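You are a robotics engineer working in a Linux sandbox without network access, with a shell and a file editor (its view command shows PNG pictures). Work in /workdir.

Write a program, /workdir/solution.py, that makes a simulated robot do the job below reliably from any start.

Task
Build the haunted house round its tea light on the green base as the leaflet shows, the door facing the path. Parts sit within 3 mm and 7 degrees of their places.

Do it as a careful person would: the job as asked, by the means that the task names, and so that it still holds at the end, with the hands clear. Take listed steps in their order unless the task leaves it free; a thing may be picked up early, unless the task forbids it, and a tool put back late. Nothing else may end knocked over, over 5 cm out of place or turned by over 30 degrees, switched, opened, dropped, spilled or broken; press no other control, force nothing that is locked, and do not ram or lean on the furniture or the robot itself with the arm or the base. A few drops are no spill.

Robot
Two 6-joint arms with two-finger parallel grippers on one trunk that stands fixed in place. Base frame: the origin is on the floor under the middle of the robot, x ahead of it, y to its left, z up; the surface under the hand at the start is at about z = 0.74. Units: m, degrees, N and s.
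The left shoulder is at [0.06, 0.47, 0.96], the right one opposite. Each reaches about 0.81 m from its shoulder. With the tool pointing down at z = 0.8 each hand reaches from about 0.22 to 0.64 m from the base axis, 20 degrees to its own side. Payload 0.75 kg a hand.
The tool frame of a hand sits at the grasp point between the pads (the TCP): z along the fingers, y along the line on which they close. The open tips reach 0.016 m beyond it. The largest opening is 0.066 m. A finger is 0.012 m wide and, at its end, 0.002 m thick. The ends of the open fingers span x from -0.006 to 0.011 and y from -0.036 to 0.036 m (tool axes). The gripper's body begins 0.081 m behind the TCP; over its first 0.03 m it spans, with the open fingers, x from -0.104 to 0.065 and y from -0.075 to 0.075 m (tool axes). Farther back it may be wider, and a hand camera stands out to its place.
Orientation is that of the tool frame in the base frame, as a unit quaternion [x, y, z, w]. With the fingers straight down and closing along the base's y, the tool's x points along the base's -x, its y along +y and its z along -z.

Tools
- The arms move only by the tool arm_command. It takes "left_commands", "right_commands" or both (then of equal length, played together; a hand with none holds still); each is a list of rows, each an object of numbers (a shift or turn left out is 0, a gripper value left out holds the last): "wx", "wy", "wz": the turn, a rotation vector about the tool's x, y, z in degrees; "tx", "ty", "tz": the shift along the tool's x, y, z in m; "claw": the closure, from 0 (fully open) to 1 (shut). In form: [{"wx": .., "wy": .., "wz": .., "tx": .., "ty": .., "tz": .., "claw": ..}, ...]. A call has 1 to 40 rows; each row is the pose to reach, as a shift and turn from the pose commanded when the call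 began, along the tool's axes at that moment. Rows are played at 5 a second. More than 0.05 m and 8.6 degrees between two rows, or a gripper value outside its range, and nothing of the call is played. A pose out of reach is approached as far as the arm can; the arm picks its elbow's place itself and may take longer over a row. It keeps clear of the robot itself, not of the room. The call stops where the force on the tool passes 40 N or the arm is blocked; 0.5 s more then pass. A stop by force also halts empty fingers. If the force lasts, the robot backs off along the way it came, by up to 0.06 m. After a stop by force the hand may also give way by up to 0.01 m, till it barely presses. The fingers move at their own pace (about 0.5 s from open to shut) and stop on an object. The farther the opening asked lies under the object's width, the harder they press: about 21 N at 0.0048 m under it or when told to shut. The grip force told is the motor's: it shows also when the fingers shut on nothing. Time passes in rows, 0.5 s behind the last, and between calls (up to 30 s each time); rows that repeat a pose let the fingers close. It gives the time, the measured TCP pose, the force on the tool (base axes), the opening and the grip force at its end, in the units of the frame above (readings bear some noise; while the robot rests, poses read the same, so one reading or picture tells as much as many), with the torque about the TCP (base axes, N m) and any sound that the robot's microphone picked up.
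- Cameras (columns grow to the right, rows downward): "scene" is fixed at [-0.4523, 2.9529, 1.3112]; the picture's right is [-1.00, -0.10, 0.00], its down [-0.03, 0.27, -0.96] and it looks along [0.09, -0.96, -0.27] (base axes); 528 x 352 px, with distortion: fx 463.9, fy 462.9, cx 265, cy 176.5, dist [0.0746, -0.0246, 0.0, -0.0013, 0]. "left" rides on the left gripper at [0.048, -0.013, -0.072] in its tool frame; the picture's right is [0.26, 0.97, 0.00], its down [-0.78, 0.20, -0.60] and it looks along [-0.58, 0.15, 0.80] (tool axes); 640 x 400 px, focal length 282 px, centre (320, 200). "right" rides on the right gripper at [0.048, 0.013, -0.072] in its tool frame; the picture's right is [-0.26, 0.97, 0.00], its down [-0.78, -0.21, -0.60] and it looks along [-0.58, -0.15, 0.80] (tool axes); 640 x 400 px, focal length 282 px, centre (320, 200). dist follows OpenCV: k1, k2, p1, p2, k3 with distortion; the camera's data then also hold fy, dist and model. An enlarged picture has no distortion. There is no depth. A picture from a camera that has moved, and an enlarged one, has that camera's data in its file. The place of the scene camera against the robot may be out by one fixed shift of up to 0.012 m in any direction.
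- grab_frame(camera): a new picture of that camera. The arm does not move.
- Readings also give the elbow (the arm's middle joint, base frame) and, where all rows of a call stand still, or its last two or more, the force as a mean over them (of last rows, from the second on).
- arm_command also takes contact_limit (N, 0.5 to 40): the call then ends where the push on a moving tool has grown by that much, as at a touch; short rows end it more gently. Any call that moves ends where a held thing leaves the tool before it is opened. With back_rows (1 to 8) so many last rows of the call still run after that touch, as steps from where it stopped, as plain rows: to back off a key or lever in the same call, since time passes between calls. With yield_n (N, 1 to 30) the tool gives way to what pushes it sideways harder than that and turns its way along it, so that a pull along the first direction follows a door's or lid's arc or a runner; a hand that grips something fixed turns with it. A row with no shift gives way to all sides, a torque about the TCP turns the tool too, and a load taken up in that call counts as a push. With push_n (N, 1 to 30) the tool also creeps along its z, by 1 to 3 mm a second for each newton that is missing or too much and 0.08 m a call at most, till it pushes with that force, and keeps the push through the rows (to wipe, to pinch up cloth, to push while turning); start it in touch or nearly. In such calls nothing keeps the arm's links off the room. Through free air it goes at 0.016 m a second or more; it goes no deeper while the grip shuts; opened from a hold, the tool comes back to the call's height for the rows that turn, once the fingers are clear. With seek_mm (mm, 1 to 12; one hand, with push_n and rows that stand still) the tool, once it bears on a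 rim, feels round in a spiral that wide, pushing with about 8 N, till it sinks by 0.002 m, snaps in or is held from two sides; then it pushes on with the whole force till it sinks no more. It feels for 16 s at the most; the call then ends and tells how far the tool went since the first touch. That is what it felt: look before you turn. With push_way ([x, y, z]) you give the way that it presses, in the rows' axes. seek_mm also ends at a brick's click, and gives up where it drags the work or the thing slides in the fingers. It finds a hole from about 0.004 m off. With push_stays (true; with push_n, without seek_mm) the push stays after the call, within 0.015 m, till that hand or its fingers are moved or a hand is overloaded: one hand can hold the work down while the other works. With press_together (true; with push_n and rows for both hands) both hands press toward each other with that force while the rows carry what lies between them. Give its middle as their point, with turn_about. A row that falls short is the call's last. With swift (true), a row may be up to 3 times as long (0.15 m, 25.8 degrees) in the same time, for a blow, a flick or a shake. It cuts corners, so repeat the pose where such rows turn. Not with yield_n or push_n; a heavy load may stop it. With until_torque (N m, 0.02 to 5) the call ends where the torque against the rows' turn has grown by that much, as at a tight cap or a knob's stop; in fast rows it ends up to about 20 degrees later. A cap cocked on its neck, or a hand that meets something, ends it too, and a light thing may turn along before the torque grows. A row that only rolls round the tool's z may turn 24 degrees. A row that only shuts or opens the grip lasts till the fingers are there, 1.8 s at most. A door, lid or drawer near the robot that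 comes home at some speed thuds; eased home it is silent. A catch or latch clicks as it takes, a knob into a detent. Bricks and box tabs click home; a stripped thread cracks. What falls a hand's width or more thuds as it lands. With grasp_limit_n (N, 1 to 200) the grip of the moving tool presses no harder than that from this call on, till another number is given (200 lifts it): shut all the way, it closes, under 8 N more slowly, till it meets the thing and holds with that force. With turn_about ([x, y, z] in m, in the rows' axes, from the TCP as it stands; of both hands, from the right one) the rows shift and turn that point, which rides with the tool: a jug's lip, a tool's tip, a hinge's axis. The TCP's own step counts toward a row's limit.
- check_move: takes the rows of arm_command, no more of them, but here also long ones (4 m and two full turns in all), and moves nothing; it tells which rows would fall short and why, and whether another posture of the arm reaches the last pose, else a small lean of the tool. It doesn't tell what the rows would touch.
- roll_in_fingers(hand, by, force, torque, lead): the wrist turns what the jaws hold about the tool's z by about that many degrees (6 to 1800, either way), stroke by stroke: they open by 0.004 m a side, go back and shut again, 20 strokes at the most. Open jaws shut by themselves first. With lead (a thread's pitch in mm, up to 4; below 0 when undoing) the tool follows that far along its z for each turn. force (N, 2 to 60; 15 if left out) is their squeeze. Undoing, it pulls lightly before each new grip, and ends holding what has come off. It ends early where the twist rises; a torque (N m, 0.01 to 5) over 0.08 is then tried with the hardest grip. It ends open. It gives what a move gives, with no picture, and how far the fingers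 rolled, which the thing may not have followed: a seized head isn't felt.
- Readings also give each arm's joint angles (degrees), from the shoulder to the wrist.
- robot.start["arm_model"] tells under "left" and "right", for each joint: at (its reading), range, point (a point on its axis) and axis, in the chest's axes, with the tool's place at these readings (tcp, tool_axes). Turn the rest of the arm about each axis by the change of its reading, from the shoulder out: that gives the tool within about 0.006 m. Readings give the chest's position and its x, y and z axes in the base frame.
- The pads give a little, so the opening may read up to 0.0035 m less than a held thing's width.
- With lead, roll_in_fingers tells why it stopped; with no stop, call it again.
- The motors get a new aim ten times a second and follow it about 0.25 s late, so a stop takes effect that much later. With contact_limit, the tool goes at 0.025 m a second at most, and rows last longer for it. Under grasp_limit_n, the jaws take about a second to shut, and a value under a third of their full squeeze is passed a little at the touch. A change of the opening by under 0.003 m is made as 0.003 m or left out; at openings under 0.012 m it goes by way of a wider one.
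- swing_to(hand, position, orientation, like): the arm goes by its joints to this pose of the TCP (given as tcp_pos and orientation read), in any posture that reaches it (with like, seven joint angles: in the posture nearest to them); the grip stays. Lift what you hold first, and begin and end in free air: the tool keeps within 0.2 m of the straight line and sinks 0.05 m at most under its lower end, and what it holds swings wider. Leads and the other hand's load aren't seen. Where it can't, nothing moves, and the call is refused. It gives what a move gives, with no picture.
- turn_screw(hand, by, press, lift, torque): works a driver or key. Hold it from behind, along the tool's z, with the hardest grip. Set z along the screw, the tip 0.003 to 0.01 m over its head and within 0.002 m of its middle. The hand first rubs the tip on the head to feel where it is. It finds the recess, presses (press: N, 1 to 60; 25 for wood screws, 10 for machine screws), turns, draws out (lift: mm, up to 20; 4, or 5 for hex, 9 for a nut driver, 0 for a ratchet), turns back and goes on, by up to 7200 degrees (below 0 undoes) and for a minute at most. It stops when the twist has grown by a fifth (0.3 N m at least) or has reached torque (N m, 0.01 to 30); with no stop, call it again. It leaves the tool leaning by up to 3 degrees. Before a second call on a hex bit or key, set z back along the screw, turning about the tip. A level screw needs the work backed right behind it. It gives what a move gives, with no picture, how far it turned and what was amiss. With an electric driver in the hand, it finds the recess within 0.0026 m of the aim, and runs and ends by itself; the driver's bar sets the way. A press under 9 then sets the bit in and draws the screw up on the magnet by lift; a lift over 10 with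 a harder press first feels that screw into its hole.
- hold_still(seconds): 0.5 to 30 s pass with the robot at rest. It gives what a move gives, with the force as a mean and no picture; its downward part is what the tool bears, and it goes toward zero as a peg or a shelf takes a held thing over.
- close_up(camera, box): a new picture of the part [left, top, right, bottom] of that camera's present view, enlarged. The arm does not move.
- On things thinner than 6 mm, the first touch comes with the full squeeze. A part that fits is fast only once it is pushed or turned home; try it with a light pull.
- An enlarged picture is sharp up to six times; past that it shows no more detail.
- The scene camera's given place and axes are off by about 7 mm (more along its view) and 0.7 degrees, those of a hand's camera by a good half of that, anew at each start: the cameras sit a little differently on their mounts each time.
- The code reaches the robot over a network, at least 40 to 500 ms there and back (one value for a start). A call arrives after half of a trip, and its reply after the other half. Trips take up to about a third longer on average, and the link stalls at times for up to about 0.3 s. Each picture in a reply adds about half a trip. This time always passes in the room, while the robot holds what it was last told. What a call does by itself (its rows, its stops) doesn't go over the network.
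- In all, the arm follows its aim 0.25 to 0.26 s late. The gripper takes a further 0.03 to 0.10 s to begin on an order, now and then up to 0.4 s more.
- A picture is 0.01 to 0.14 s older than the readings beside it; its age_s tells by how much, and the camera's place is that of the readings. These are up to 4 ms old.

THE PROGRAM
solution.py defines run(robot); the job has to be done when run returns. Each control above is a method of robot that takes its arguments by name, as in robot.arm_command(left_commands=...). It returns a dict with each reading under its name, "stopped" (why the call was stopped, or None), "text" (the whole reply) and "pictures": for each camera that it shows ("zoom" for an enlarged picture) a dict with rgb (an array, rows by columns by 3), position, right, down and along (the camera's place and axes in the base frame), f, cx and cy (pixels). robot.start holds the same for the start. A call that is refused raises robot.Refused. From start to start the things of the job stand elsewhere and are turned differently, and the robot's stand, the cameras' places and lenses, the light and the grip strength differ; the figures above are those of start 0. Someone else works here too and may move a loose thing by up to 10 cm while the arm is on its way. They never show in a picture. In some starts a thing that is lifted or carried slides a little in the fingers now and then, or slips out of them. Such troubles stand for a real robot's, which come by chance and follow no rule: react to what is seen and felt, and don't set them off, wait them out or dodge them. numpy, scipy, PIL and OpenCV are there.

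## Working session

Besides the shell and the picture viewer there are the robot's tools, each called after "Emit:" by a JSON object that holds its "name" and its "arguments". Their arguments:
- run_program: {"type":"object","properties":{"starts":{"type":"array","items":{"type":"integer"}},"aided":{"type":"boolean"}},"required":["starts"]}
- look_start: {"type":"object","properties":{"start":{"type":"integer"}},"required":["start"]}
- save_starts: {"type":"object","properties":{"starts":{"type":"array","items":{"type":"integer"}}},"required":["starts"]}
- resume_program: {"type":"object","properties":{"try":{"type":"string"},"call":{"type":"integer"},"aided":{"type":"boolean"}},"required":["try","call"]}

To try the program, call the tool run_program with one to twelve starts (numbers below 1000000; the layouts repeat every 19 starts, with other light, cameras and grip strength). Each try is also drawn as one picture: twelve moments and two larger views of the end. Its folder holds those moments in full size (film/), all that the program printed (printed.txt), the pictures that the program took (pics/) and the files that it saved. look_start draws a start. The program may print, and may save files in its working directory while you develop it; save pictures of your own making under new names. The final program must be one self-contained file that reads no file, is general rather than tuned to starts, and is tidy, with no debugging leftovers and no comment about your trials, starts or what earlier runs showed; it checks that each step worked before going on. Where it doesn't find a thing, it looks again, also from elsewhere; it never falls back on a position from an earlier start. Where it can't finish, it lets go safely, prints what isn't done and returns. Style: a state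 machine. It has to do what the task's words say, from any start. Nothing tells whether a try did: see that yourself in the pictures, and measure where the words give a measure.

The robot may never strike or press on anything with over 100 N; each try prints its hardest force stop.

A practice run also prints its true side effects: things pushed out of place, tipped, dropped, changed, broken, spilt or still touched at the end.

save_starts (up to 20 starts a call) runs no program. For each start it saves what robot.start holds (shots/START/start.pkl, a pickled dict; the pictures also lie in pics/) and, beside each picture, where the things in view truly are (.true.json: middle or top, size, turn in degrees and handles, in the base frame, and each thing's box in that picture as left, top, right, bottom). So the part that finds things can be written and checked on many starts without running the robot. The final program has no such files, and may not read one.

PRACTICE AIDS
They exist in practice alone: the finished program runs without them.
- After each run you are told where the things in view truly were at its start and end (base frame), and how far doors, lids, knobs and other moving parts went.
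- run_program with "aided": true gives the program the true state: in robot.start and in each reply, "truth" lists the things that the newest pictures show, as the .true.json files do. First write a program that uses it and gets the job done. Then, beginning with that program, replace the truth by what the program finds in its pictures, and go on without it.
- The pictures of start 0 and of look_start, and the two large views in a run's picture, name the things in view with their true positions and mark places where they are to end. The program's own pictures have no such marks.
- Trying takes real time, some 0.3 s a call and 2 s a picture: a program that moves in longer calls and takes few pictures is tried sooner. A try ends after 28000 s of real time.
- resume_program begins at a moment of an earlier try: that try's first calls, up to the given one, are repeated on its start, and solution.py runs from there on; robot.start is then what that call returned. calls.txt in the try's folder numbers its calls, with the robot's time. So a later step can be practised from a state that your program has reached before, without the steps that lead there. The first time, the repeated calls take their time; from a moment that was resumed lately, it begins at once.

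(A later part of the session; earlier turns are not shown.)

```bash
cd /workdir; cat src/h_plan.py
```

```text
from g_room import *
#---
# ---------------------------------------------------------------- planning

SAFE = 0.022                                    # the least gap on a free way
EXCHANGE = 1.0                                  # the cost of passing a part from hand to hand
RISES = np.array([[0], [0.02], [0.06]])         # heights at which a way in from above is checked


def strain(merit):
    """The cost of a merit, which is 1 at best and 0 at the limit of what can be done."""
    return np.where(merit > 0, (1 - np.minimum(merit, 1)) ** 2, np.inf)


def stretch(arm, tools, rises=RISES):
    """The cost for an arm of taking these tool frames and of rising from them."""
    merit = np.min([ease(arm.chain.joints(raised(tools, rise[0]))) for rise in rises], 0)
    return strain(merit) + 0.1 * (lean_of(tools @ frame(DOWN)) / (45 * DEG)) ** 2


class Move:
    """A way to bring a thing to a seat, or without one to the other hand; the thing's frame is
    to be turned by `turn` first."""

    def __init__(self, cost=np.inf, arm=None, thing=None, seat=None, turn=None, grip=None, width=0.0, slack=0.0):
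        self.cost, self.arm, self.thing, self.seat = cost, arm, thing, seat
        self.turn, self.grip, self.width, self.opening = turn, grip, width, min(width + slack, WIDEST)

    @property
    def pick(self):
        return self.thing.pose @ self.turn @ self.grip

    def like(self, other):
        apart = untwist(inv(self.pick) @ other.pick)
        return self.arm is other.arm and norm(apart[:3]) < 8 * MM and norm(apart[3:]) < 25 * DEG

    def __bool__(self):
        return bool(self.cost < np.inf)

    def __lt__(self, other):
        return self.cost < other.cost


class Planner:
    LOOSE, TIGHT = 11 * MM, 5 * MM              # how much wider than a thing the fingers open

    def __init__(self, room):
        self.room = room
        self.chance = np.random.default_rng(0)
        self.shunned = []                       # picks that have failed: arm, thing and tool frame

    def shun(self, move):
        self.shunned.append((move.arm, move.thing, move.pick))

    def aversion(self, thing, tools):
        """What it costs each arm to take the thing by these tool frames as it has tried in vain."""
        costs = np.zeros((2, *tools.shape[:-2]))
        for arm, other, pick in self.shunned:
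            alike = (tools[..., :3, :3] * pick[:3, :3]).sum((-1, -2)) > 1 + 2 * np.cos(15 * DEG)
            costs[self.room.arms.index(arm)] += 0.25 * alike * (other is thing)
        return costs

    # ---- grips

    def tightness(self, tools, openings, bodies, held=None, wanted=True, rises=RISES):
        """The cost of the open hand's nearness to these bodies; the held one it may just miss."""
        cost = np.full(tools.shape[:-2], np.inf)
        for opening in np.unique(openings):
            some = np.broadcast_to((openings == opening) & wanted, cost.shape)
            if some.any():
                balls = hand_balls(min(opening, WIDEST))
                distinct, which = np.unique(tools[some].round(5), axis=0, return_inverse=True)
                points = apply(np.r_[drawn(distinct, rises[:2, 0]), raised(drawn(distinct, 0.02), rises[2:] - 0.02)], balls[:, :3])
                merit = self.room.gaps(points, balls[:, 3], bodies, True, 6 * MM) / (6 * MM)
                if held:
                    merit = np.minimum(merit, self.room.gaps(points, balls[:, 3], [held], False, 1.5 * MM) / (1.5 * MM))
                cost[some] = strain(merit.min(0))[which.ravel()]
        return cost

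    def picks(self, thing, slack, without=()):
        """A thing's like turns, the grips for each, as deep as there is room for the fingertips, and what
        they cost each arm. A square thing that stands free may be taken askew: the pads square it up."""
        kind, bodies = thing.kind, self.room.solids([thing, *without])
        skews = np.radians([0, -22, 22, 45] if len(kind.turns) == 4 and thing.upright and not thing.parent else [0])
        turns = (frame(rz(skews))[:, None] @ kind.turns).reshape(-1, 4, 4)
        tools, openings = thing.pose @ turns[:, None] @ kind.grips, np.minimum(kind.widths + slack, WIDEST)
        costs = np.array([stretch(arm, tools) for arm in self.room.arms]) + kind.costs + self.aversion(thing, tools)
        costs += 1.8 * np.abs(skews).repeat(len(kind.turns))[:, None]
        some, lifts = costs.min(0) < np.inf, np.arange(0, 8.6, 0.85) * MM
        options = drawn(tools[some], lifts)
        tips = apply(options, fingertips(np.broadcast_to(openings, some.shape)[some]))
        lift = (self.room.gaps(tips, np.zeros(4), bodies, True, 2 * MM).T - 0.01 * lifts).argmax(1)
        tools[some] = options[lift, np.arange(len(lift))]
        costs[:, some] += strain(1 - lifts[lift] / (10 * MM))
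        costs += self.tightness(tools, openings, bodies, thing, some)
        return thing, slack, turns, inv(thing.pose @ turns)[:, None] @ tools, costs + 0.4 * (slack < self.LOOSE)

    def seating(self, thing, seat, slack):
        """What it costs each arm to set a thing into this seat by each grip."""
        kind, bodies = seat.kind, self.room.solids([thing])
        tools = above(seat.pose @ kind.grips, TABLE + 2 * MM)
        costs = np.array([stretch(arm, tools, np.r_[RISES, [[seat.entry + 0.04]]]) for arm in self.room.arms])
        return costs + self.tightness(tools, kind.widths + slack, bodies, Thing(kind, seat.pose), costs.min(0) < np.inf)

    def best_move(self, picks, seat):
        """The best way to fill the seat by one of these picks."""
        kind, best = seat.kind, Move()
        for thing, slack, turns, grips, costs in picks:
            if costs.min() < best.cost:
                costs = costs + self.seating(thing, seat, slack)[:, None]
                a, k, g = np.unravel_index(costs.argmin(), costs.shape)
                move = Move(costs[a, k, g], self.room.arms[a], thing, seat, turns[k], grips[k, g], kind.widths[g], slack)
                best = min(best, move)
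        return best

    def direct_moves(self, seats, things=None):
        """The best move for each of these seats."""
        moves = [Move()] * len(seats)
        for slack in (self.LOOSE, self.TIGHT):
            for kind in dict.fromkeys(seat.kind for seat, move in zip(seats, moves) if move.cost > 0.7):
                picks = [self.picks(thing, slack) for thing in things or self.room.spare(kind)]
                moves = [min(move, self.best_move(picks, seat)) if seat.kind is kind else move
                         for seat, move in zip(seats, moves)]
        return moves

    def hardest_move(self, seats):
        """The direct move for that one of the seats which is hardest to fill."""
        return max(filter(None, self.direct_moves(seats)), default=Move())

    def next_move(self, seats):
        """The move that fills one of these seats; a part that has fallen over comes first."""
        spares = list(dict.fromkeys(thing for seat in seats for thing in self.room.spare(seat.kind)))
        for thing in sorted(spares, key=lambda thing: thing.upright):
            fitting = [seat for seat in seats if seat.kind is thing.kind]
            move = self.hardest_move(seats) if thing.upright else min(self.direct_moves(fitting, [thing]))
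            if move.cost > 2 * EXCHANGE:
                move = min(move, self.relay(thing, fitting))
            if move:
                break
        return move

    def clearings(self, thing, kept_free=()):
        """Points of bare table that have room for a thing, well away from these others."""
        room, cells, found = self.room, self.room.cells, []
        free = np.minimum(room.leeway(room.solids([thing])), room.distances(kept_free) - 0.02).ravel() - thing.shape.radius
        for side in SIDES:
            awkward = np.abs(norm(cells[:, :2] - SHOULDER[side][:2]) - 0.42)
            score = 4 * np.minimum(free, 0.04) - np.maximum(awkward, 0.05) - 0.15 * norm(cells - thing.pose[:3, 3])
            score[free < 0.01] = -np.inf
            for _ in range(2):
                if score.max() > -np.inf:
                    found.append(cells[score.argmax()])
                    score[norm(cells - found[-1]) < 0.08] = -np.inf
        return found

    def move_aside(self, thing, kept_free):
        """The move that sets a thing down out of the way of these others."""
        yaws = yaw_of(thing.pose) + np.radians([0, -30, 30])
        seats = [Seat(thing.kind, None, frame(rz(yaw), at)) for at in self.clearings(thing, kept_free) for yaw in yaws]
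        return min(self.direct_moves(seats, [thing]), default=Move())

    def over_clearing(self, arm):
        """A posture in which the hand points down over open table, with room for its load however that hangs."""
        spots = raised(shift(np.array(self.clearings(arm.load) or [arm.pose[:3, 3]])), 2 * arm.load.shape.radius + 0.03)
        tools = spots[:, None] @ frame(rz(np.radians(np.arange(0, 360, 30))) @ DOWN)
        postures = arm.chain.joints(tools)
        costs = stretch(arm, tools, [[0], [-2 * arm.load.shape.radius]]) + 0.1 * np.abs(postures - arm.q).max(-1)
        if costs.min() == np.inf:
            raise Trouble('no open table is in reach')
        return postures[np.unravel_index(costs.argmin(), costs.shape)]

    def stops(self, thing):
        """Seats for setting a held part down: in its holder, or on the table, if need be as it is held."""
        room, kind = self.room, thing.kind
        rests = kind.rests + [grounded(kind.shape, thing.pose[:3, :3])]
        return [slot for slot in room.empty(room.slots) if slot.kind is kind] + [
            Seat(kind, None, frame(rz(yaw), at) @ rest)
            for at in self.clearings(thing) for rest in rests for yaw in np.radians(np.arange(0, 360, 45))]

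    def onward(self, arm, seats):
        """The best way to bring what the arm holds to one of these seats."""
        thing, best = arm.load, Move()
        grips = inv(thing.place @ thing.kind.turns)
        for seat, slack in itertools.product(seats, (self.LOOSE, self.TIGHT)):
            balls = hand_balls(min(arm.opening + slack, WIDEST))
            tools = raised(seat.pose @ grips, np.r_[RISES, [[seat.entry + 0.04]]])
            gaps = self.room.gaps(apply(tools, balls[:, :3]), balls[:, 3], self.room.solids([thing]))
            costs = strain(ease(arm.chain.joints(tools)).min(0) + 0.05) + strain(gaps.min(0) / (6 * MM) + 0.4)
            costs += 0.3 * (np.arange(len(grips)) > 0) + 0.4 * (slack < self.LOOSE)
            k = costs.argmin()
            best = min(best, Move(costs[k], arm, thing, seat, thing.kind.turns[k], grips[k], arm.opening, slack))
        return best

    # ---- from hand to hand

    def meeting(self, kind, grip, width):
        """What each grip on a thing costs while another hand holds it by this one; either hand
        must be able to draw back till it is free."""
        aloft = shift(2 * UP)
        thing, fingers, palm = Thing(kind, aloft @ inv(grip)), finger_shape(width + self.TIGHT), arm_shape(-0.3 * UP)
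        tools = thing.pose @ kind.turns[:, None] @ kind.grips
        hand = [Body(fingers, aloft, 2 * MM), Body(palm, aloft, 15 * MM)]
        costs = 0.15 * (1 + tools[..., 2, 2]) + self.tightness(tools, kind.widths + self.LOOSE, hand, thing, rises=RISES[:1])
        for theirs, mine in ((aloft, backed(tools)), (backed(aloft), tools)):
            hand = [Body(shape, theirs, Arm.berth + SAFE) for shape in (finger_shape(WIDEST), palm)]
            costs += self.tightness(mine, WIDEST, hand, None, costs < np.inf, RISES[:1])
        return costs

    def prospects(self, thing, seats):
        """What it costs each arm from each grip on to get the thing into one of the seats, if need
        be by passing it on once."""
        kind = thing.kind
        direct = np.min([self.seating(thing, seat, self.LOOSE) for seat in seats], 0)
        costs = direct.copy()
        for a, own in enumerate(direct + kind.costs):
            for g in np.argsort(own)[:24:4]:
                passed = own[g] + 2 * EXCHANGE + self.meeting(kind, kind.grips[g], kind.widths[g]).min(0)
                costs[1 - a] = np.minimum(costs[1 - a], passed)
        return costs + kind.costs

    def offerings(self, arm, thing):
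        """Postures between the arms in which this one may hold a thing out, and their costs."""
        x, y, z, tilt, bearing, roll = grid((0.3, 0.39, 0.48), np.arange(-0.2, 0.21, 0.1), (0.13, 0.19, 0.26),
                                            *map(np.radians, ((20, 45, 70, 95), (-50, -25, 0, 25, 50), range(0, 360, 30)))).T
        bearing += np.arctan2(y - SHOULDER[arm.side][1], x - SHOULDER[arm.side][0])
        tools = frame(rz(bearing) @ ry(np.pi - tilt) @ rz(roll), np.c_[x, y, TABLE + z])
        postures = arm.chain.joints(tools)
        costs = strain(np.minimum(ease(postures), ease(arm.chain.joints(backed(tools)))) - 0.2) + 2 * z
        some = self.chance.permutation(np.flatnonzero(costs < np.inf))[:2500]
        balls = np.r_[hand_balls(WIDEST)[:18], [(0, 0, 0, 1.5 * thing.shape.radius)]]
        some = some[self.room.gaps(*arm.chain.body(postures[some], balls), self.room.solids([thing])) > SAFE]
        return postures[some], costs[some]

    def exchange(self, giver, thing, grip, width, prospects, offerings):
        """The best move by which the other arm takes over a thing that is held by this grip."""
        room, kind, taker = self.room, thing.kind, self.room.other(giver)
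        costs = prospects[room.arms.index(taker)] + self.meeting(kind, grip, width) + EXCHANGE
        turns, grips = np.unravel_index(np.argsort(costs, None)[:40], costs.shape)
        postures, efforts = offerings
        tools = giver.chain.tool(postures)[:, None] @ inv(grip) @ kind.turns[turns] @ kind.grips[grips]
        reaches = taker.chain.joints(np.array([tools, backed(tools)]))
        costs = costs[turns, grips] + efforts[:, None] + strain(ease(reaches).min(0) - 0.2)
        costs += self.aversion(thing, tools)[room.arms.index(taker)]
        for p, n in zip(*np.unravel_index(np.argsort(costs, None)[:600:3], costs.shape)):
            points, radii = taker.chain.body(reaches[:, p, n], hand_balls(WIDEST)[:18])
            if costs[p, n] < np.inf and room.gaps(points, radii, room.solids([thing])).min() > SAFE + 0.01:
                other = Body(giver.shape_at(postures[p]), giver.chain.tool(postures[p]), 0)
                if (room.gaps(points, radii, [other]) > [0.012, giver.berth + SAFE]).all():
                    g = grips[n]
                    move = Move(costs[p, n], taker, thing, None, kind.turns[turns[n]], kind.grips[g], kind.widths[g], self.LOOSE)
                    move.offer = postures[p]
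                    return move
        return Move()

    def relay(self, thing, seats):
        """The best pick of a thing from which it can reach one of the seats by way of the other hand."""
        kind, best, tried = thing.kind, Move(), []
        prospects, offerings = self.prospects(thing, seats), [self.offerings(arm, thing) for arm in self.room.arms]
< truncated lines 259-290 >
...costs), len(sites)), 3.0)
                for a, arm in enumerate(room.arms):
                    some = costs[:, a].min(0) < 2
                    reach = stretch(arm, sites[:, None] @ (place @ kind.grips[some]), RISES[::2])
                    best = np.minimum(best, (costs[:, a][:, None, some] + reach).min(-1, initial=3))
                total += (best ** 1.5).mean(0)
        return total

    def slides(self):
        """Ways to slide the base, the most promising first: the effort, its poses, and what lies in the way."""
        room, here = self.room, self.room.base.pose
        now = np.r_[here[:2, 3], yaw_of(here)]
        goals = grid(np.arange(0.28, 0.58, 0.02), np.arange(-0.1, 0.2, 0.02), now[2] + np.radians(np.arange(-120, 121, 15)))
        ways = np.linspace(now, np.r_[[now], goals], 12, axis=1)
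        ways = frame(rz(ways[..., 2]), ways * [1, 1, 0] + TABLE * UP)
        corners = level(rect(186, 146), 0) * MM
        rim = np.concatenate([np.linspace(a, b, 14, False) for a, b in zip(corners, np.roll(corners, 1, 0))])

        def gaps(chart):
            gap = room.read(chart, apply(ways, rim)).min(-1)
            return gap[:, -1], gap.min(1) >= np.minimum(0.014, gap[:, 0] - 2 * MM)

        others = [thing for thing in room.solids([room.base]) if thing.parent is None]
        loose = [thing for thing in others if len(thing.kind.grips)]
        gap, free = gaps(room.leeway([thing for thing in others if thing not in loose]))
        ways, gap = ways[free], gap[free]
        blocked = np.array([~gaps(room.distances([thing]))[1] for thing in loose]).reshape(len(loose), len(ways))
        moved = untwist(inv(ways[:, 0]) @ ways[:, -1])
        effort = 2 * norm(moved[:, :3]) + 0.12 * norm(moved[:, 3:])
        effort += 0.3 * (effort > MM) + 0.3 * blocked.sum(0) + 0.3 * strain(gap / 0.035 + 0.01)
        effort += strain(room.read(room.leeway([]), ways[:, -1, :3, 3]) / 0.2 + 0.01)
        cost = effort + self.building_costs(ways[:, -1])
        while cost.min() < np.inf:
            k = cost.argmin()
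            yield effort[k], ways[k], [thing for thing, row in zip(loose, blocked) if row[k]]
            apart = untwist(inv(ways[k, -1]) @ ways[:, -1])
            cost[(norm(apart[:, :3]) < 0.035) & (norm(apart[:, 3:]) < 20 * DEG)] = np.inf

    def slide_move(self, way):
        """The best hold on the base for sliding it through these poses."""
        room, tools = self.room, way[[0, 4, 8, -1], None] @ BASE.grips
        costs = np.array([stretch(arm, tools).max(0) for arm in room.arms]) + BASE.costs
        costs += self.aversion(room.base, tools[0])
        house = [thing for thing in room.stack(room.base) if thing is not room.base]
        for bodies, some in ((room.solids([room.base, *house]), tools), (house, tools[:1])):
            costs += self.tightness(some, BASE.widths + self.TIGHT, bodies, None, costs.min(0) < np.inf).max(0)
        a, g = np.unravel_index(costs.argmin(), costs.shape)
        move = Move(costs[a, g], room.arms[a], room.base, Seat(BASE, None, way[-1]), np.eye(4), BASE.grips[g],
                    BASE.widths[g], self.TIGHT)
        move.way = way
        return move

    def rehearse(self, way, blockers):
        """The moves that clear this way and slide the base along it, and the cost of all from there on."""
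        room, moves, cost = self.room, [], 0.0
        with room.supposing():
            for thing in blockers + [room.base] * (not np.allclose(way[0], way[-1])):
                moves.append(self.slide_move(way) if thing is room.base else
                             self.move_aside(thing, [Thing(BASE, pose) for pose in way]))
                if moves[-1]:
                    thing.settle(moves[-1].seat)
            while all(moves) and room.steps_left():
                seats = room.steps_left()[0]
                move = self.hardest_move(seats)
                cost += min(move.cost, 3) ** 1.5
                (move.thing if move else room.spare(seats[0].kind)[0]).settle(move.seat if move else seats[0])
        return moves, cost + sum(move.cost for move in moves)

    def arrangement(self):
        """The moves that bring the base to the best site for building."""
        best, rehearsed = (np.inf, []), 0
        for effort, way, blockers in itertools.islice(self.slides(), 60):
            moves, cost = self.rehearse(way, blockers)
            best = min(best, (effort + cost, moves), key=lambda pair: pair[0])
            rehearsed += cost < np.inf
            if rehearsed >= np.clip(best[0] - 1.5, 1, 6):
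                break
        return best[1]

    # ---- ways

    def way_up(self, arm, posture, gap=SAFE, least=0.0):
        """Postures straight up from this one, at least that far, till the arm is that clear."""
        heights = np.arange(0, 0.2, 0.01)
        postures = arm.chain.joints(raised(arm.chain.tool(posture), heights))
        postures = postures[:max(np.cumprod(ease(postures) > min(ease(posture), 0) - 0.15).sum(), 1)]
        clearance = self.room.clearance(arm, postures)
        enough = (clearance >= gap) & (heights[:len(postures)] >= least)
        return postures[:1 + (enough.argmax() if enough.any() else (clearance + 0.02 * heights[:len(postures)]).argmax())]

    def is_free(self, arm, corners, needed):
        """Whether the arm stays that clear on its way through these postures."""
        dense = np.concatenate([np.linspace(a, b, int(np.abs(b - a).max() / (2 * DEG)) + 2)
                                for a, b in zip(corners, corners[1:])])
        return all(self.room.clearance(arm, some).min() >= needed for some in (dense[::5], dense))

    def outlets(self, arm, posture, needed):
        """The posture, and those over it or nearer to the shoulder that are freely reached from it."""
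        tool = arm.chain.tool(posture)
        inward = unit((SHOULDER[arm.side] - tool[:3, 3]) * [1, 1, 0])
        shifted = arm.chain.joints(shift(grid((0.03, 0.07, 0.13), (0, 0.05, 0.12)) @ [UP, inward]) @ tool)
        lifted = posture + np.outer([-8, -16, -24], [0, DEG, 0, 0, 0, 0])
        return [posture] + [q for q in np.r_[shifted, lifted]
                            if ease(q) > min(ease(posture), 0.1) - 0.1 and self.is_free(arm, [posture, q], needed)]

    def route(self, arm, start, goal):
        """The postures through which a free way leads from start to goal, if there is one."""
        needed = min(SAFE, self.room.clearance(arm, np.array([start, goal])).min()) - 4 * MM
        if self.is_free(arm, [start, goal], needed):
            return [goal]
        routes = [[a, b] for a in self.outlets(arm, start, needed) for b in self.outlets(arm, goal, needed)]
        for k in self.chance.integers(len(routes), size=120):
            via = np.mean(routes[k], 0) + np.radians(self.chance.normal([0, -15, 10, 0, 0, 0], [20, 15, 25, 30, 25, 30]))
            routes += [[routes[k][0], via, routes[k][1]]] * bool(ease(via) > 0.1)
        routes.sort(key=lambda vias: norm(np.diff([start, *vias, goal], axis=0) * [2, 2, 1.5, 1, 1, 0.5]).sum())
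        return next((vias + [goal] for vias in routes if self.is_free(arm, vias, needed)), None)

    def low_route(self, arm, start, goal):
        """A route on which a part that slips from the hand falls as little as can be, and onto open table."""
        room, held, step = self.room, arm.load, 0.022
        first, last = apply(arm.chain.tool(np.array([start, goal])) @ held.place, held.shape.middle[None])[:, 0]
        count = int(max(norm(last - first) / step, np.abs(goal - start).max() / (10 * DEG))) + 2
        line = arm.chain.tool(np.linspace(start, goal, count))
        line[:, :3, 3] += np.linspace(first, last, count) * [1, 1, 0] - apply(line @ held.place, held.shape.middle[None])[:, 0]
        levels = np.arange(TABLE + 0.03, max(first[2], last[2], TABLE + 0.1) + 0.06, step) / step
        nodes = np.r_[[(0, 0, first[2] / step), (count - 1, 0, last[2] / step)], grid(range(count), range(-6, 7), levels)]
        tools = shift(step * nodes[:, 1:] @ [unit(np.cross(UP, last - first)), UP]) @ line[nodes[:, 0].astype(int)]
        postures = arm.chain.joints(tools)
        needed = min(SAFE, room.clearance(arm, postures[:2]).min()) - 4 * MM
        free = ease(postures) > min(*ease(postures[:2]), 0.15) - 0.05
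        free[free] = room.clearance(arm, postures[free]) > needed
        nodes, postures, corners = nodes[free], postures[free], apply(tools[free] @ held.place, held.shape.corners)
        at = corners.mean(1)
        harm = (corners[..., 2].min(1) - TABLE + 0.01) * (5 - 4 * np.minimum(room.read(room.leeway([]), at) / 0.12, 1)
                                                          + 1.5 * (room.read(room.distances(room.solids([held])), at) < 0.03))
        a, b = cKDTree(nodes).query_pairs(1.8, output_type='ndarray').T
        length = norm(at[a] - at[b]) + 0.1 * np.abs(postures[a] - postures[b]).max(1) ** 2 + MM
        _, towards = dijkstra(csr_matrix((length * (harm[a] + harm[b]), (a, b)), (len(nodes),) * 2), False, 1, True)
        path = [0]
        while towards[path[-1]] >= 0:
            path.append(towards[path[-1]])
        route = postures[path]
        route[1:-1] = (route[:-2] + route[1:-1] + route[2:]) / 3
        return path[-1] == 1 and self.is_free(arm, route, needed - 8 * MM) and list(route[1:])

    def way(self, arm, goal):
        """The legs, each with its pace, up out of a tight place, over to the goal and down into it."""
        up, down = self.way_up(arm, arm.q), self.way_up(arm, goal)[::-1]
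        other = [self.room.other(arm)]
        near, far = (self.room.gaps(*arm.chain.body(q, arm.balls()), other, False).min() for q in (up[:1], np.r_[up, down]))
        if far > min(near, 0.01) - 4 * MM:
            route = arm.load and self.low_route(arm, up[-1], down[0]) or self.route(arm, up[-1], down[0])
            return route and [(up[1:], 0.015), (route, 0.022 if arm.load else 0.04), (down[1:], 0.015)]
        return None

    def follow(self, arm, way):
        if not way:
            raise Trouble(f'the {arm.side} arm finds no free way')
        for postures, pace in way:
            if len(postures):
                arm.travel(postures, pace)

    def rise(self, arm, least=0.0):
        self.follow(arm, [(self.way_up(arm, arm.q, SAFE, least)[1:], 0.015)])

    def withdraw(self, arm):
        """Takes the open hand up and away; from under a thing it first draws back along its fingers."""
        balls = hand_balls(arm.opening)
        points = apply(raised(arm.pose, np.arange(1, 12) * 5 * MM), balls[:, :3])
        if lean_of(arm.pose @ frame(DOWN)) > 45 * DEG and self.room.gaps(points, balls[:, 3], self.room.solids(), False).min() < 0:
            arm.glide(backed(arm.pose, 0.04))
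        self.rise(arm, 0.02)

    def go(self, arm, goal):
        """Takes the arm to a posture; if it must, the other arm makes room first."""
        if np.abs(goal - arm.q).max() > 0.5 * DEG:
            way, other = self.way(arm, goal), self.room.other(arm)
            if not way:
                self.follow(other, self.way(other, aside(other)))
            self.follow(arm, way or self.way(arm, goal))

    # ---- lookouts

    def lookout(self, arm, points, distances, without=(), worker=None, used=()):
        """How well these points can be seen at best, and the posture for it. It shuns the eye
        points `used` and the other arm's postures `worker`, the last of which may block the view
        and is best not seen edge-on, as by that hand's own camera."""
        room, other, middle = self.room, self.room.other(arm), points.mean(0)
        postures = np.r_[[arm.q], arm.chain.lookouts(middle, distances, (25, 38, 52, 68))]
        effort = 0.1 * np.abs(postures - arm.q).max(1) + 0.1 * (np.arange(len(postures)) > 0)
        tried = np.unique(np.r_[np.argsort(effort)[:80], self.chance.permutation(len(postures))[:240]])
        clear = room.clearance(arm, postures[tried]) > np.where(tried > 0, SAFE + 0.01, SAFE - 0.01)
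        blocker = other.shape, other.pose
        if worker is not None:
            theirs, their_radii = other.chain.body(worker, hand_balls(WIDEST)[:20])
            mine, my_radii = arm.chain.body(postures[tried], hand_balls(WIDEST)[[0, 5, 10, 12, 15, 16, 17, 20, 21]])
            apart = cdist(mine.reshape(-1, 3), theirs.reshape(-1, 3)) - np.tile(their_radii, len(worker))
            clear &= (apart.min(1).reshape(len(tried), -1) - my_radii).min(1) > 0.11
            blocker = other.shape_at(worker[-1]), other.chain.tool(worker[-1])
        best = -np.inf, None
        for k in sorted(tried[clear], key=lambda k: effort[k]):
            view = arm.view(postures[k])
            bonus = -effort[k] - 2 * max(norm(view.eye - middle) - distances[1], 0)
            bonus -= sum(max(1 - norm(view.eye - eye) / 0.18, 0) for eye in used)
            if worker is not None:
                bonus -= 0.7 * max(0.5 - abs(unit(view.eye - middle) @ blocker[1][:3, 1]), 0)
            if 1 + bonus > best[0]:
                view = view.among(room.solids(without))
                view.blockers.append(blocker)
                best = max(best, (view.sees(points).mean() + bonus, postures[k]), key=lambda pair: pair[0])
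        return best

    def watch(self, move, used=()):
        """Takes the idle arm out of the other's way, to where it sees the seat."""
        arm, idle = move.arm, self.room.other(move.arm)
        if not move.seat:
            return self.go(idle, aside(idle))
        ends = arm.chain.joints(raised(np.array([move.pick, move.seat.pose @ move.grip]), np.array([[0.1], [0.02]])))
        worker = np.r_[np.linspace(*ends[0], 6), ends[1]]
        points = Thing(move.thing.kind, raised(move.seat.pose, move.seat.entry)).points(24)
        points[::2] += 0.03 * UP
        _, posture = self.lookout(idle, points, (0.3, 0.38, 0.46), [move.thing], worker, used)
        return self.go(idle, aside(idle) if posture is None else posture)

    def hover(self, move):
        """The posture over a pick from which the hand's own camera sees the thing best."""
        arm, points = move.arm, move.thing.points()
        starts = arm.chain.joints(move.pick @ shift(np.outer([0, -0.025, -0.05], UP)))
        postures = [self.way_up(arm, q, least=0.02)[-1] for k, q in enumerate(starts) if k == 0 or ease(q) > 0]
        return max(postures, key=lambda q: round(arm.view(q).sees(points).mean(), 1))


def overviews(arm):
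    """Postures high over the table's near edge from which an arm sees its half of the table."""
    eyes = np.array([(0.16, 0.4, 0.42), (0.32, 0.5, 0.42), (0.42, 0.42, 0.39), (0.26, 0.2, 0.36), (0.18, 0.12, 0.42)])
    aims = np.array([(0.42, 0.36, 0), (0.32, 0.43, 0), (0.5, 0.08, 0), (0.68, 0.1, 0.05), (0.42, 0.04, 0)])
    return arm.chain.looking(*(points * [1, OUTWARD[arm.side], 1] + TABLE * UP for points in (eyes, aims)))


def aside(arm):
    """A posture in which an arm is out of the other's way."""
    return overviews(arm)[0]
```

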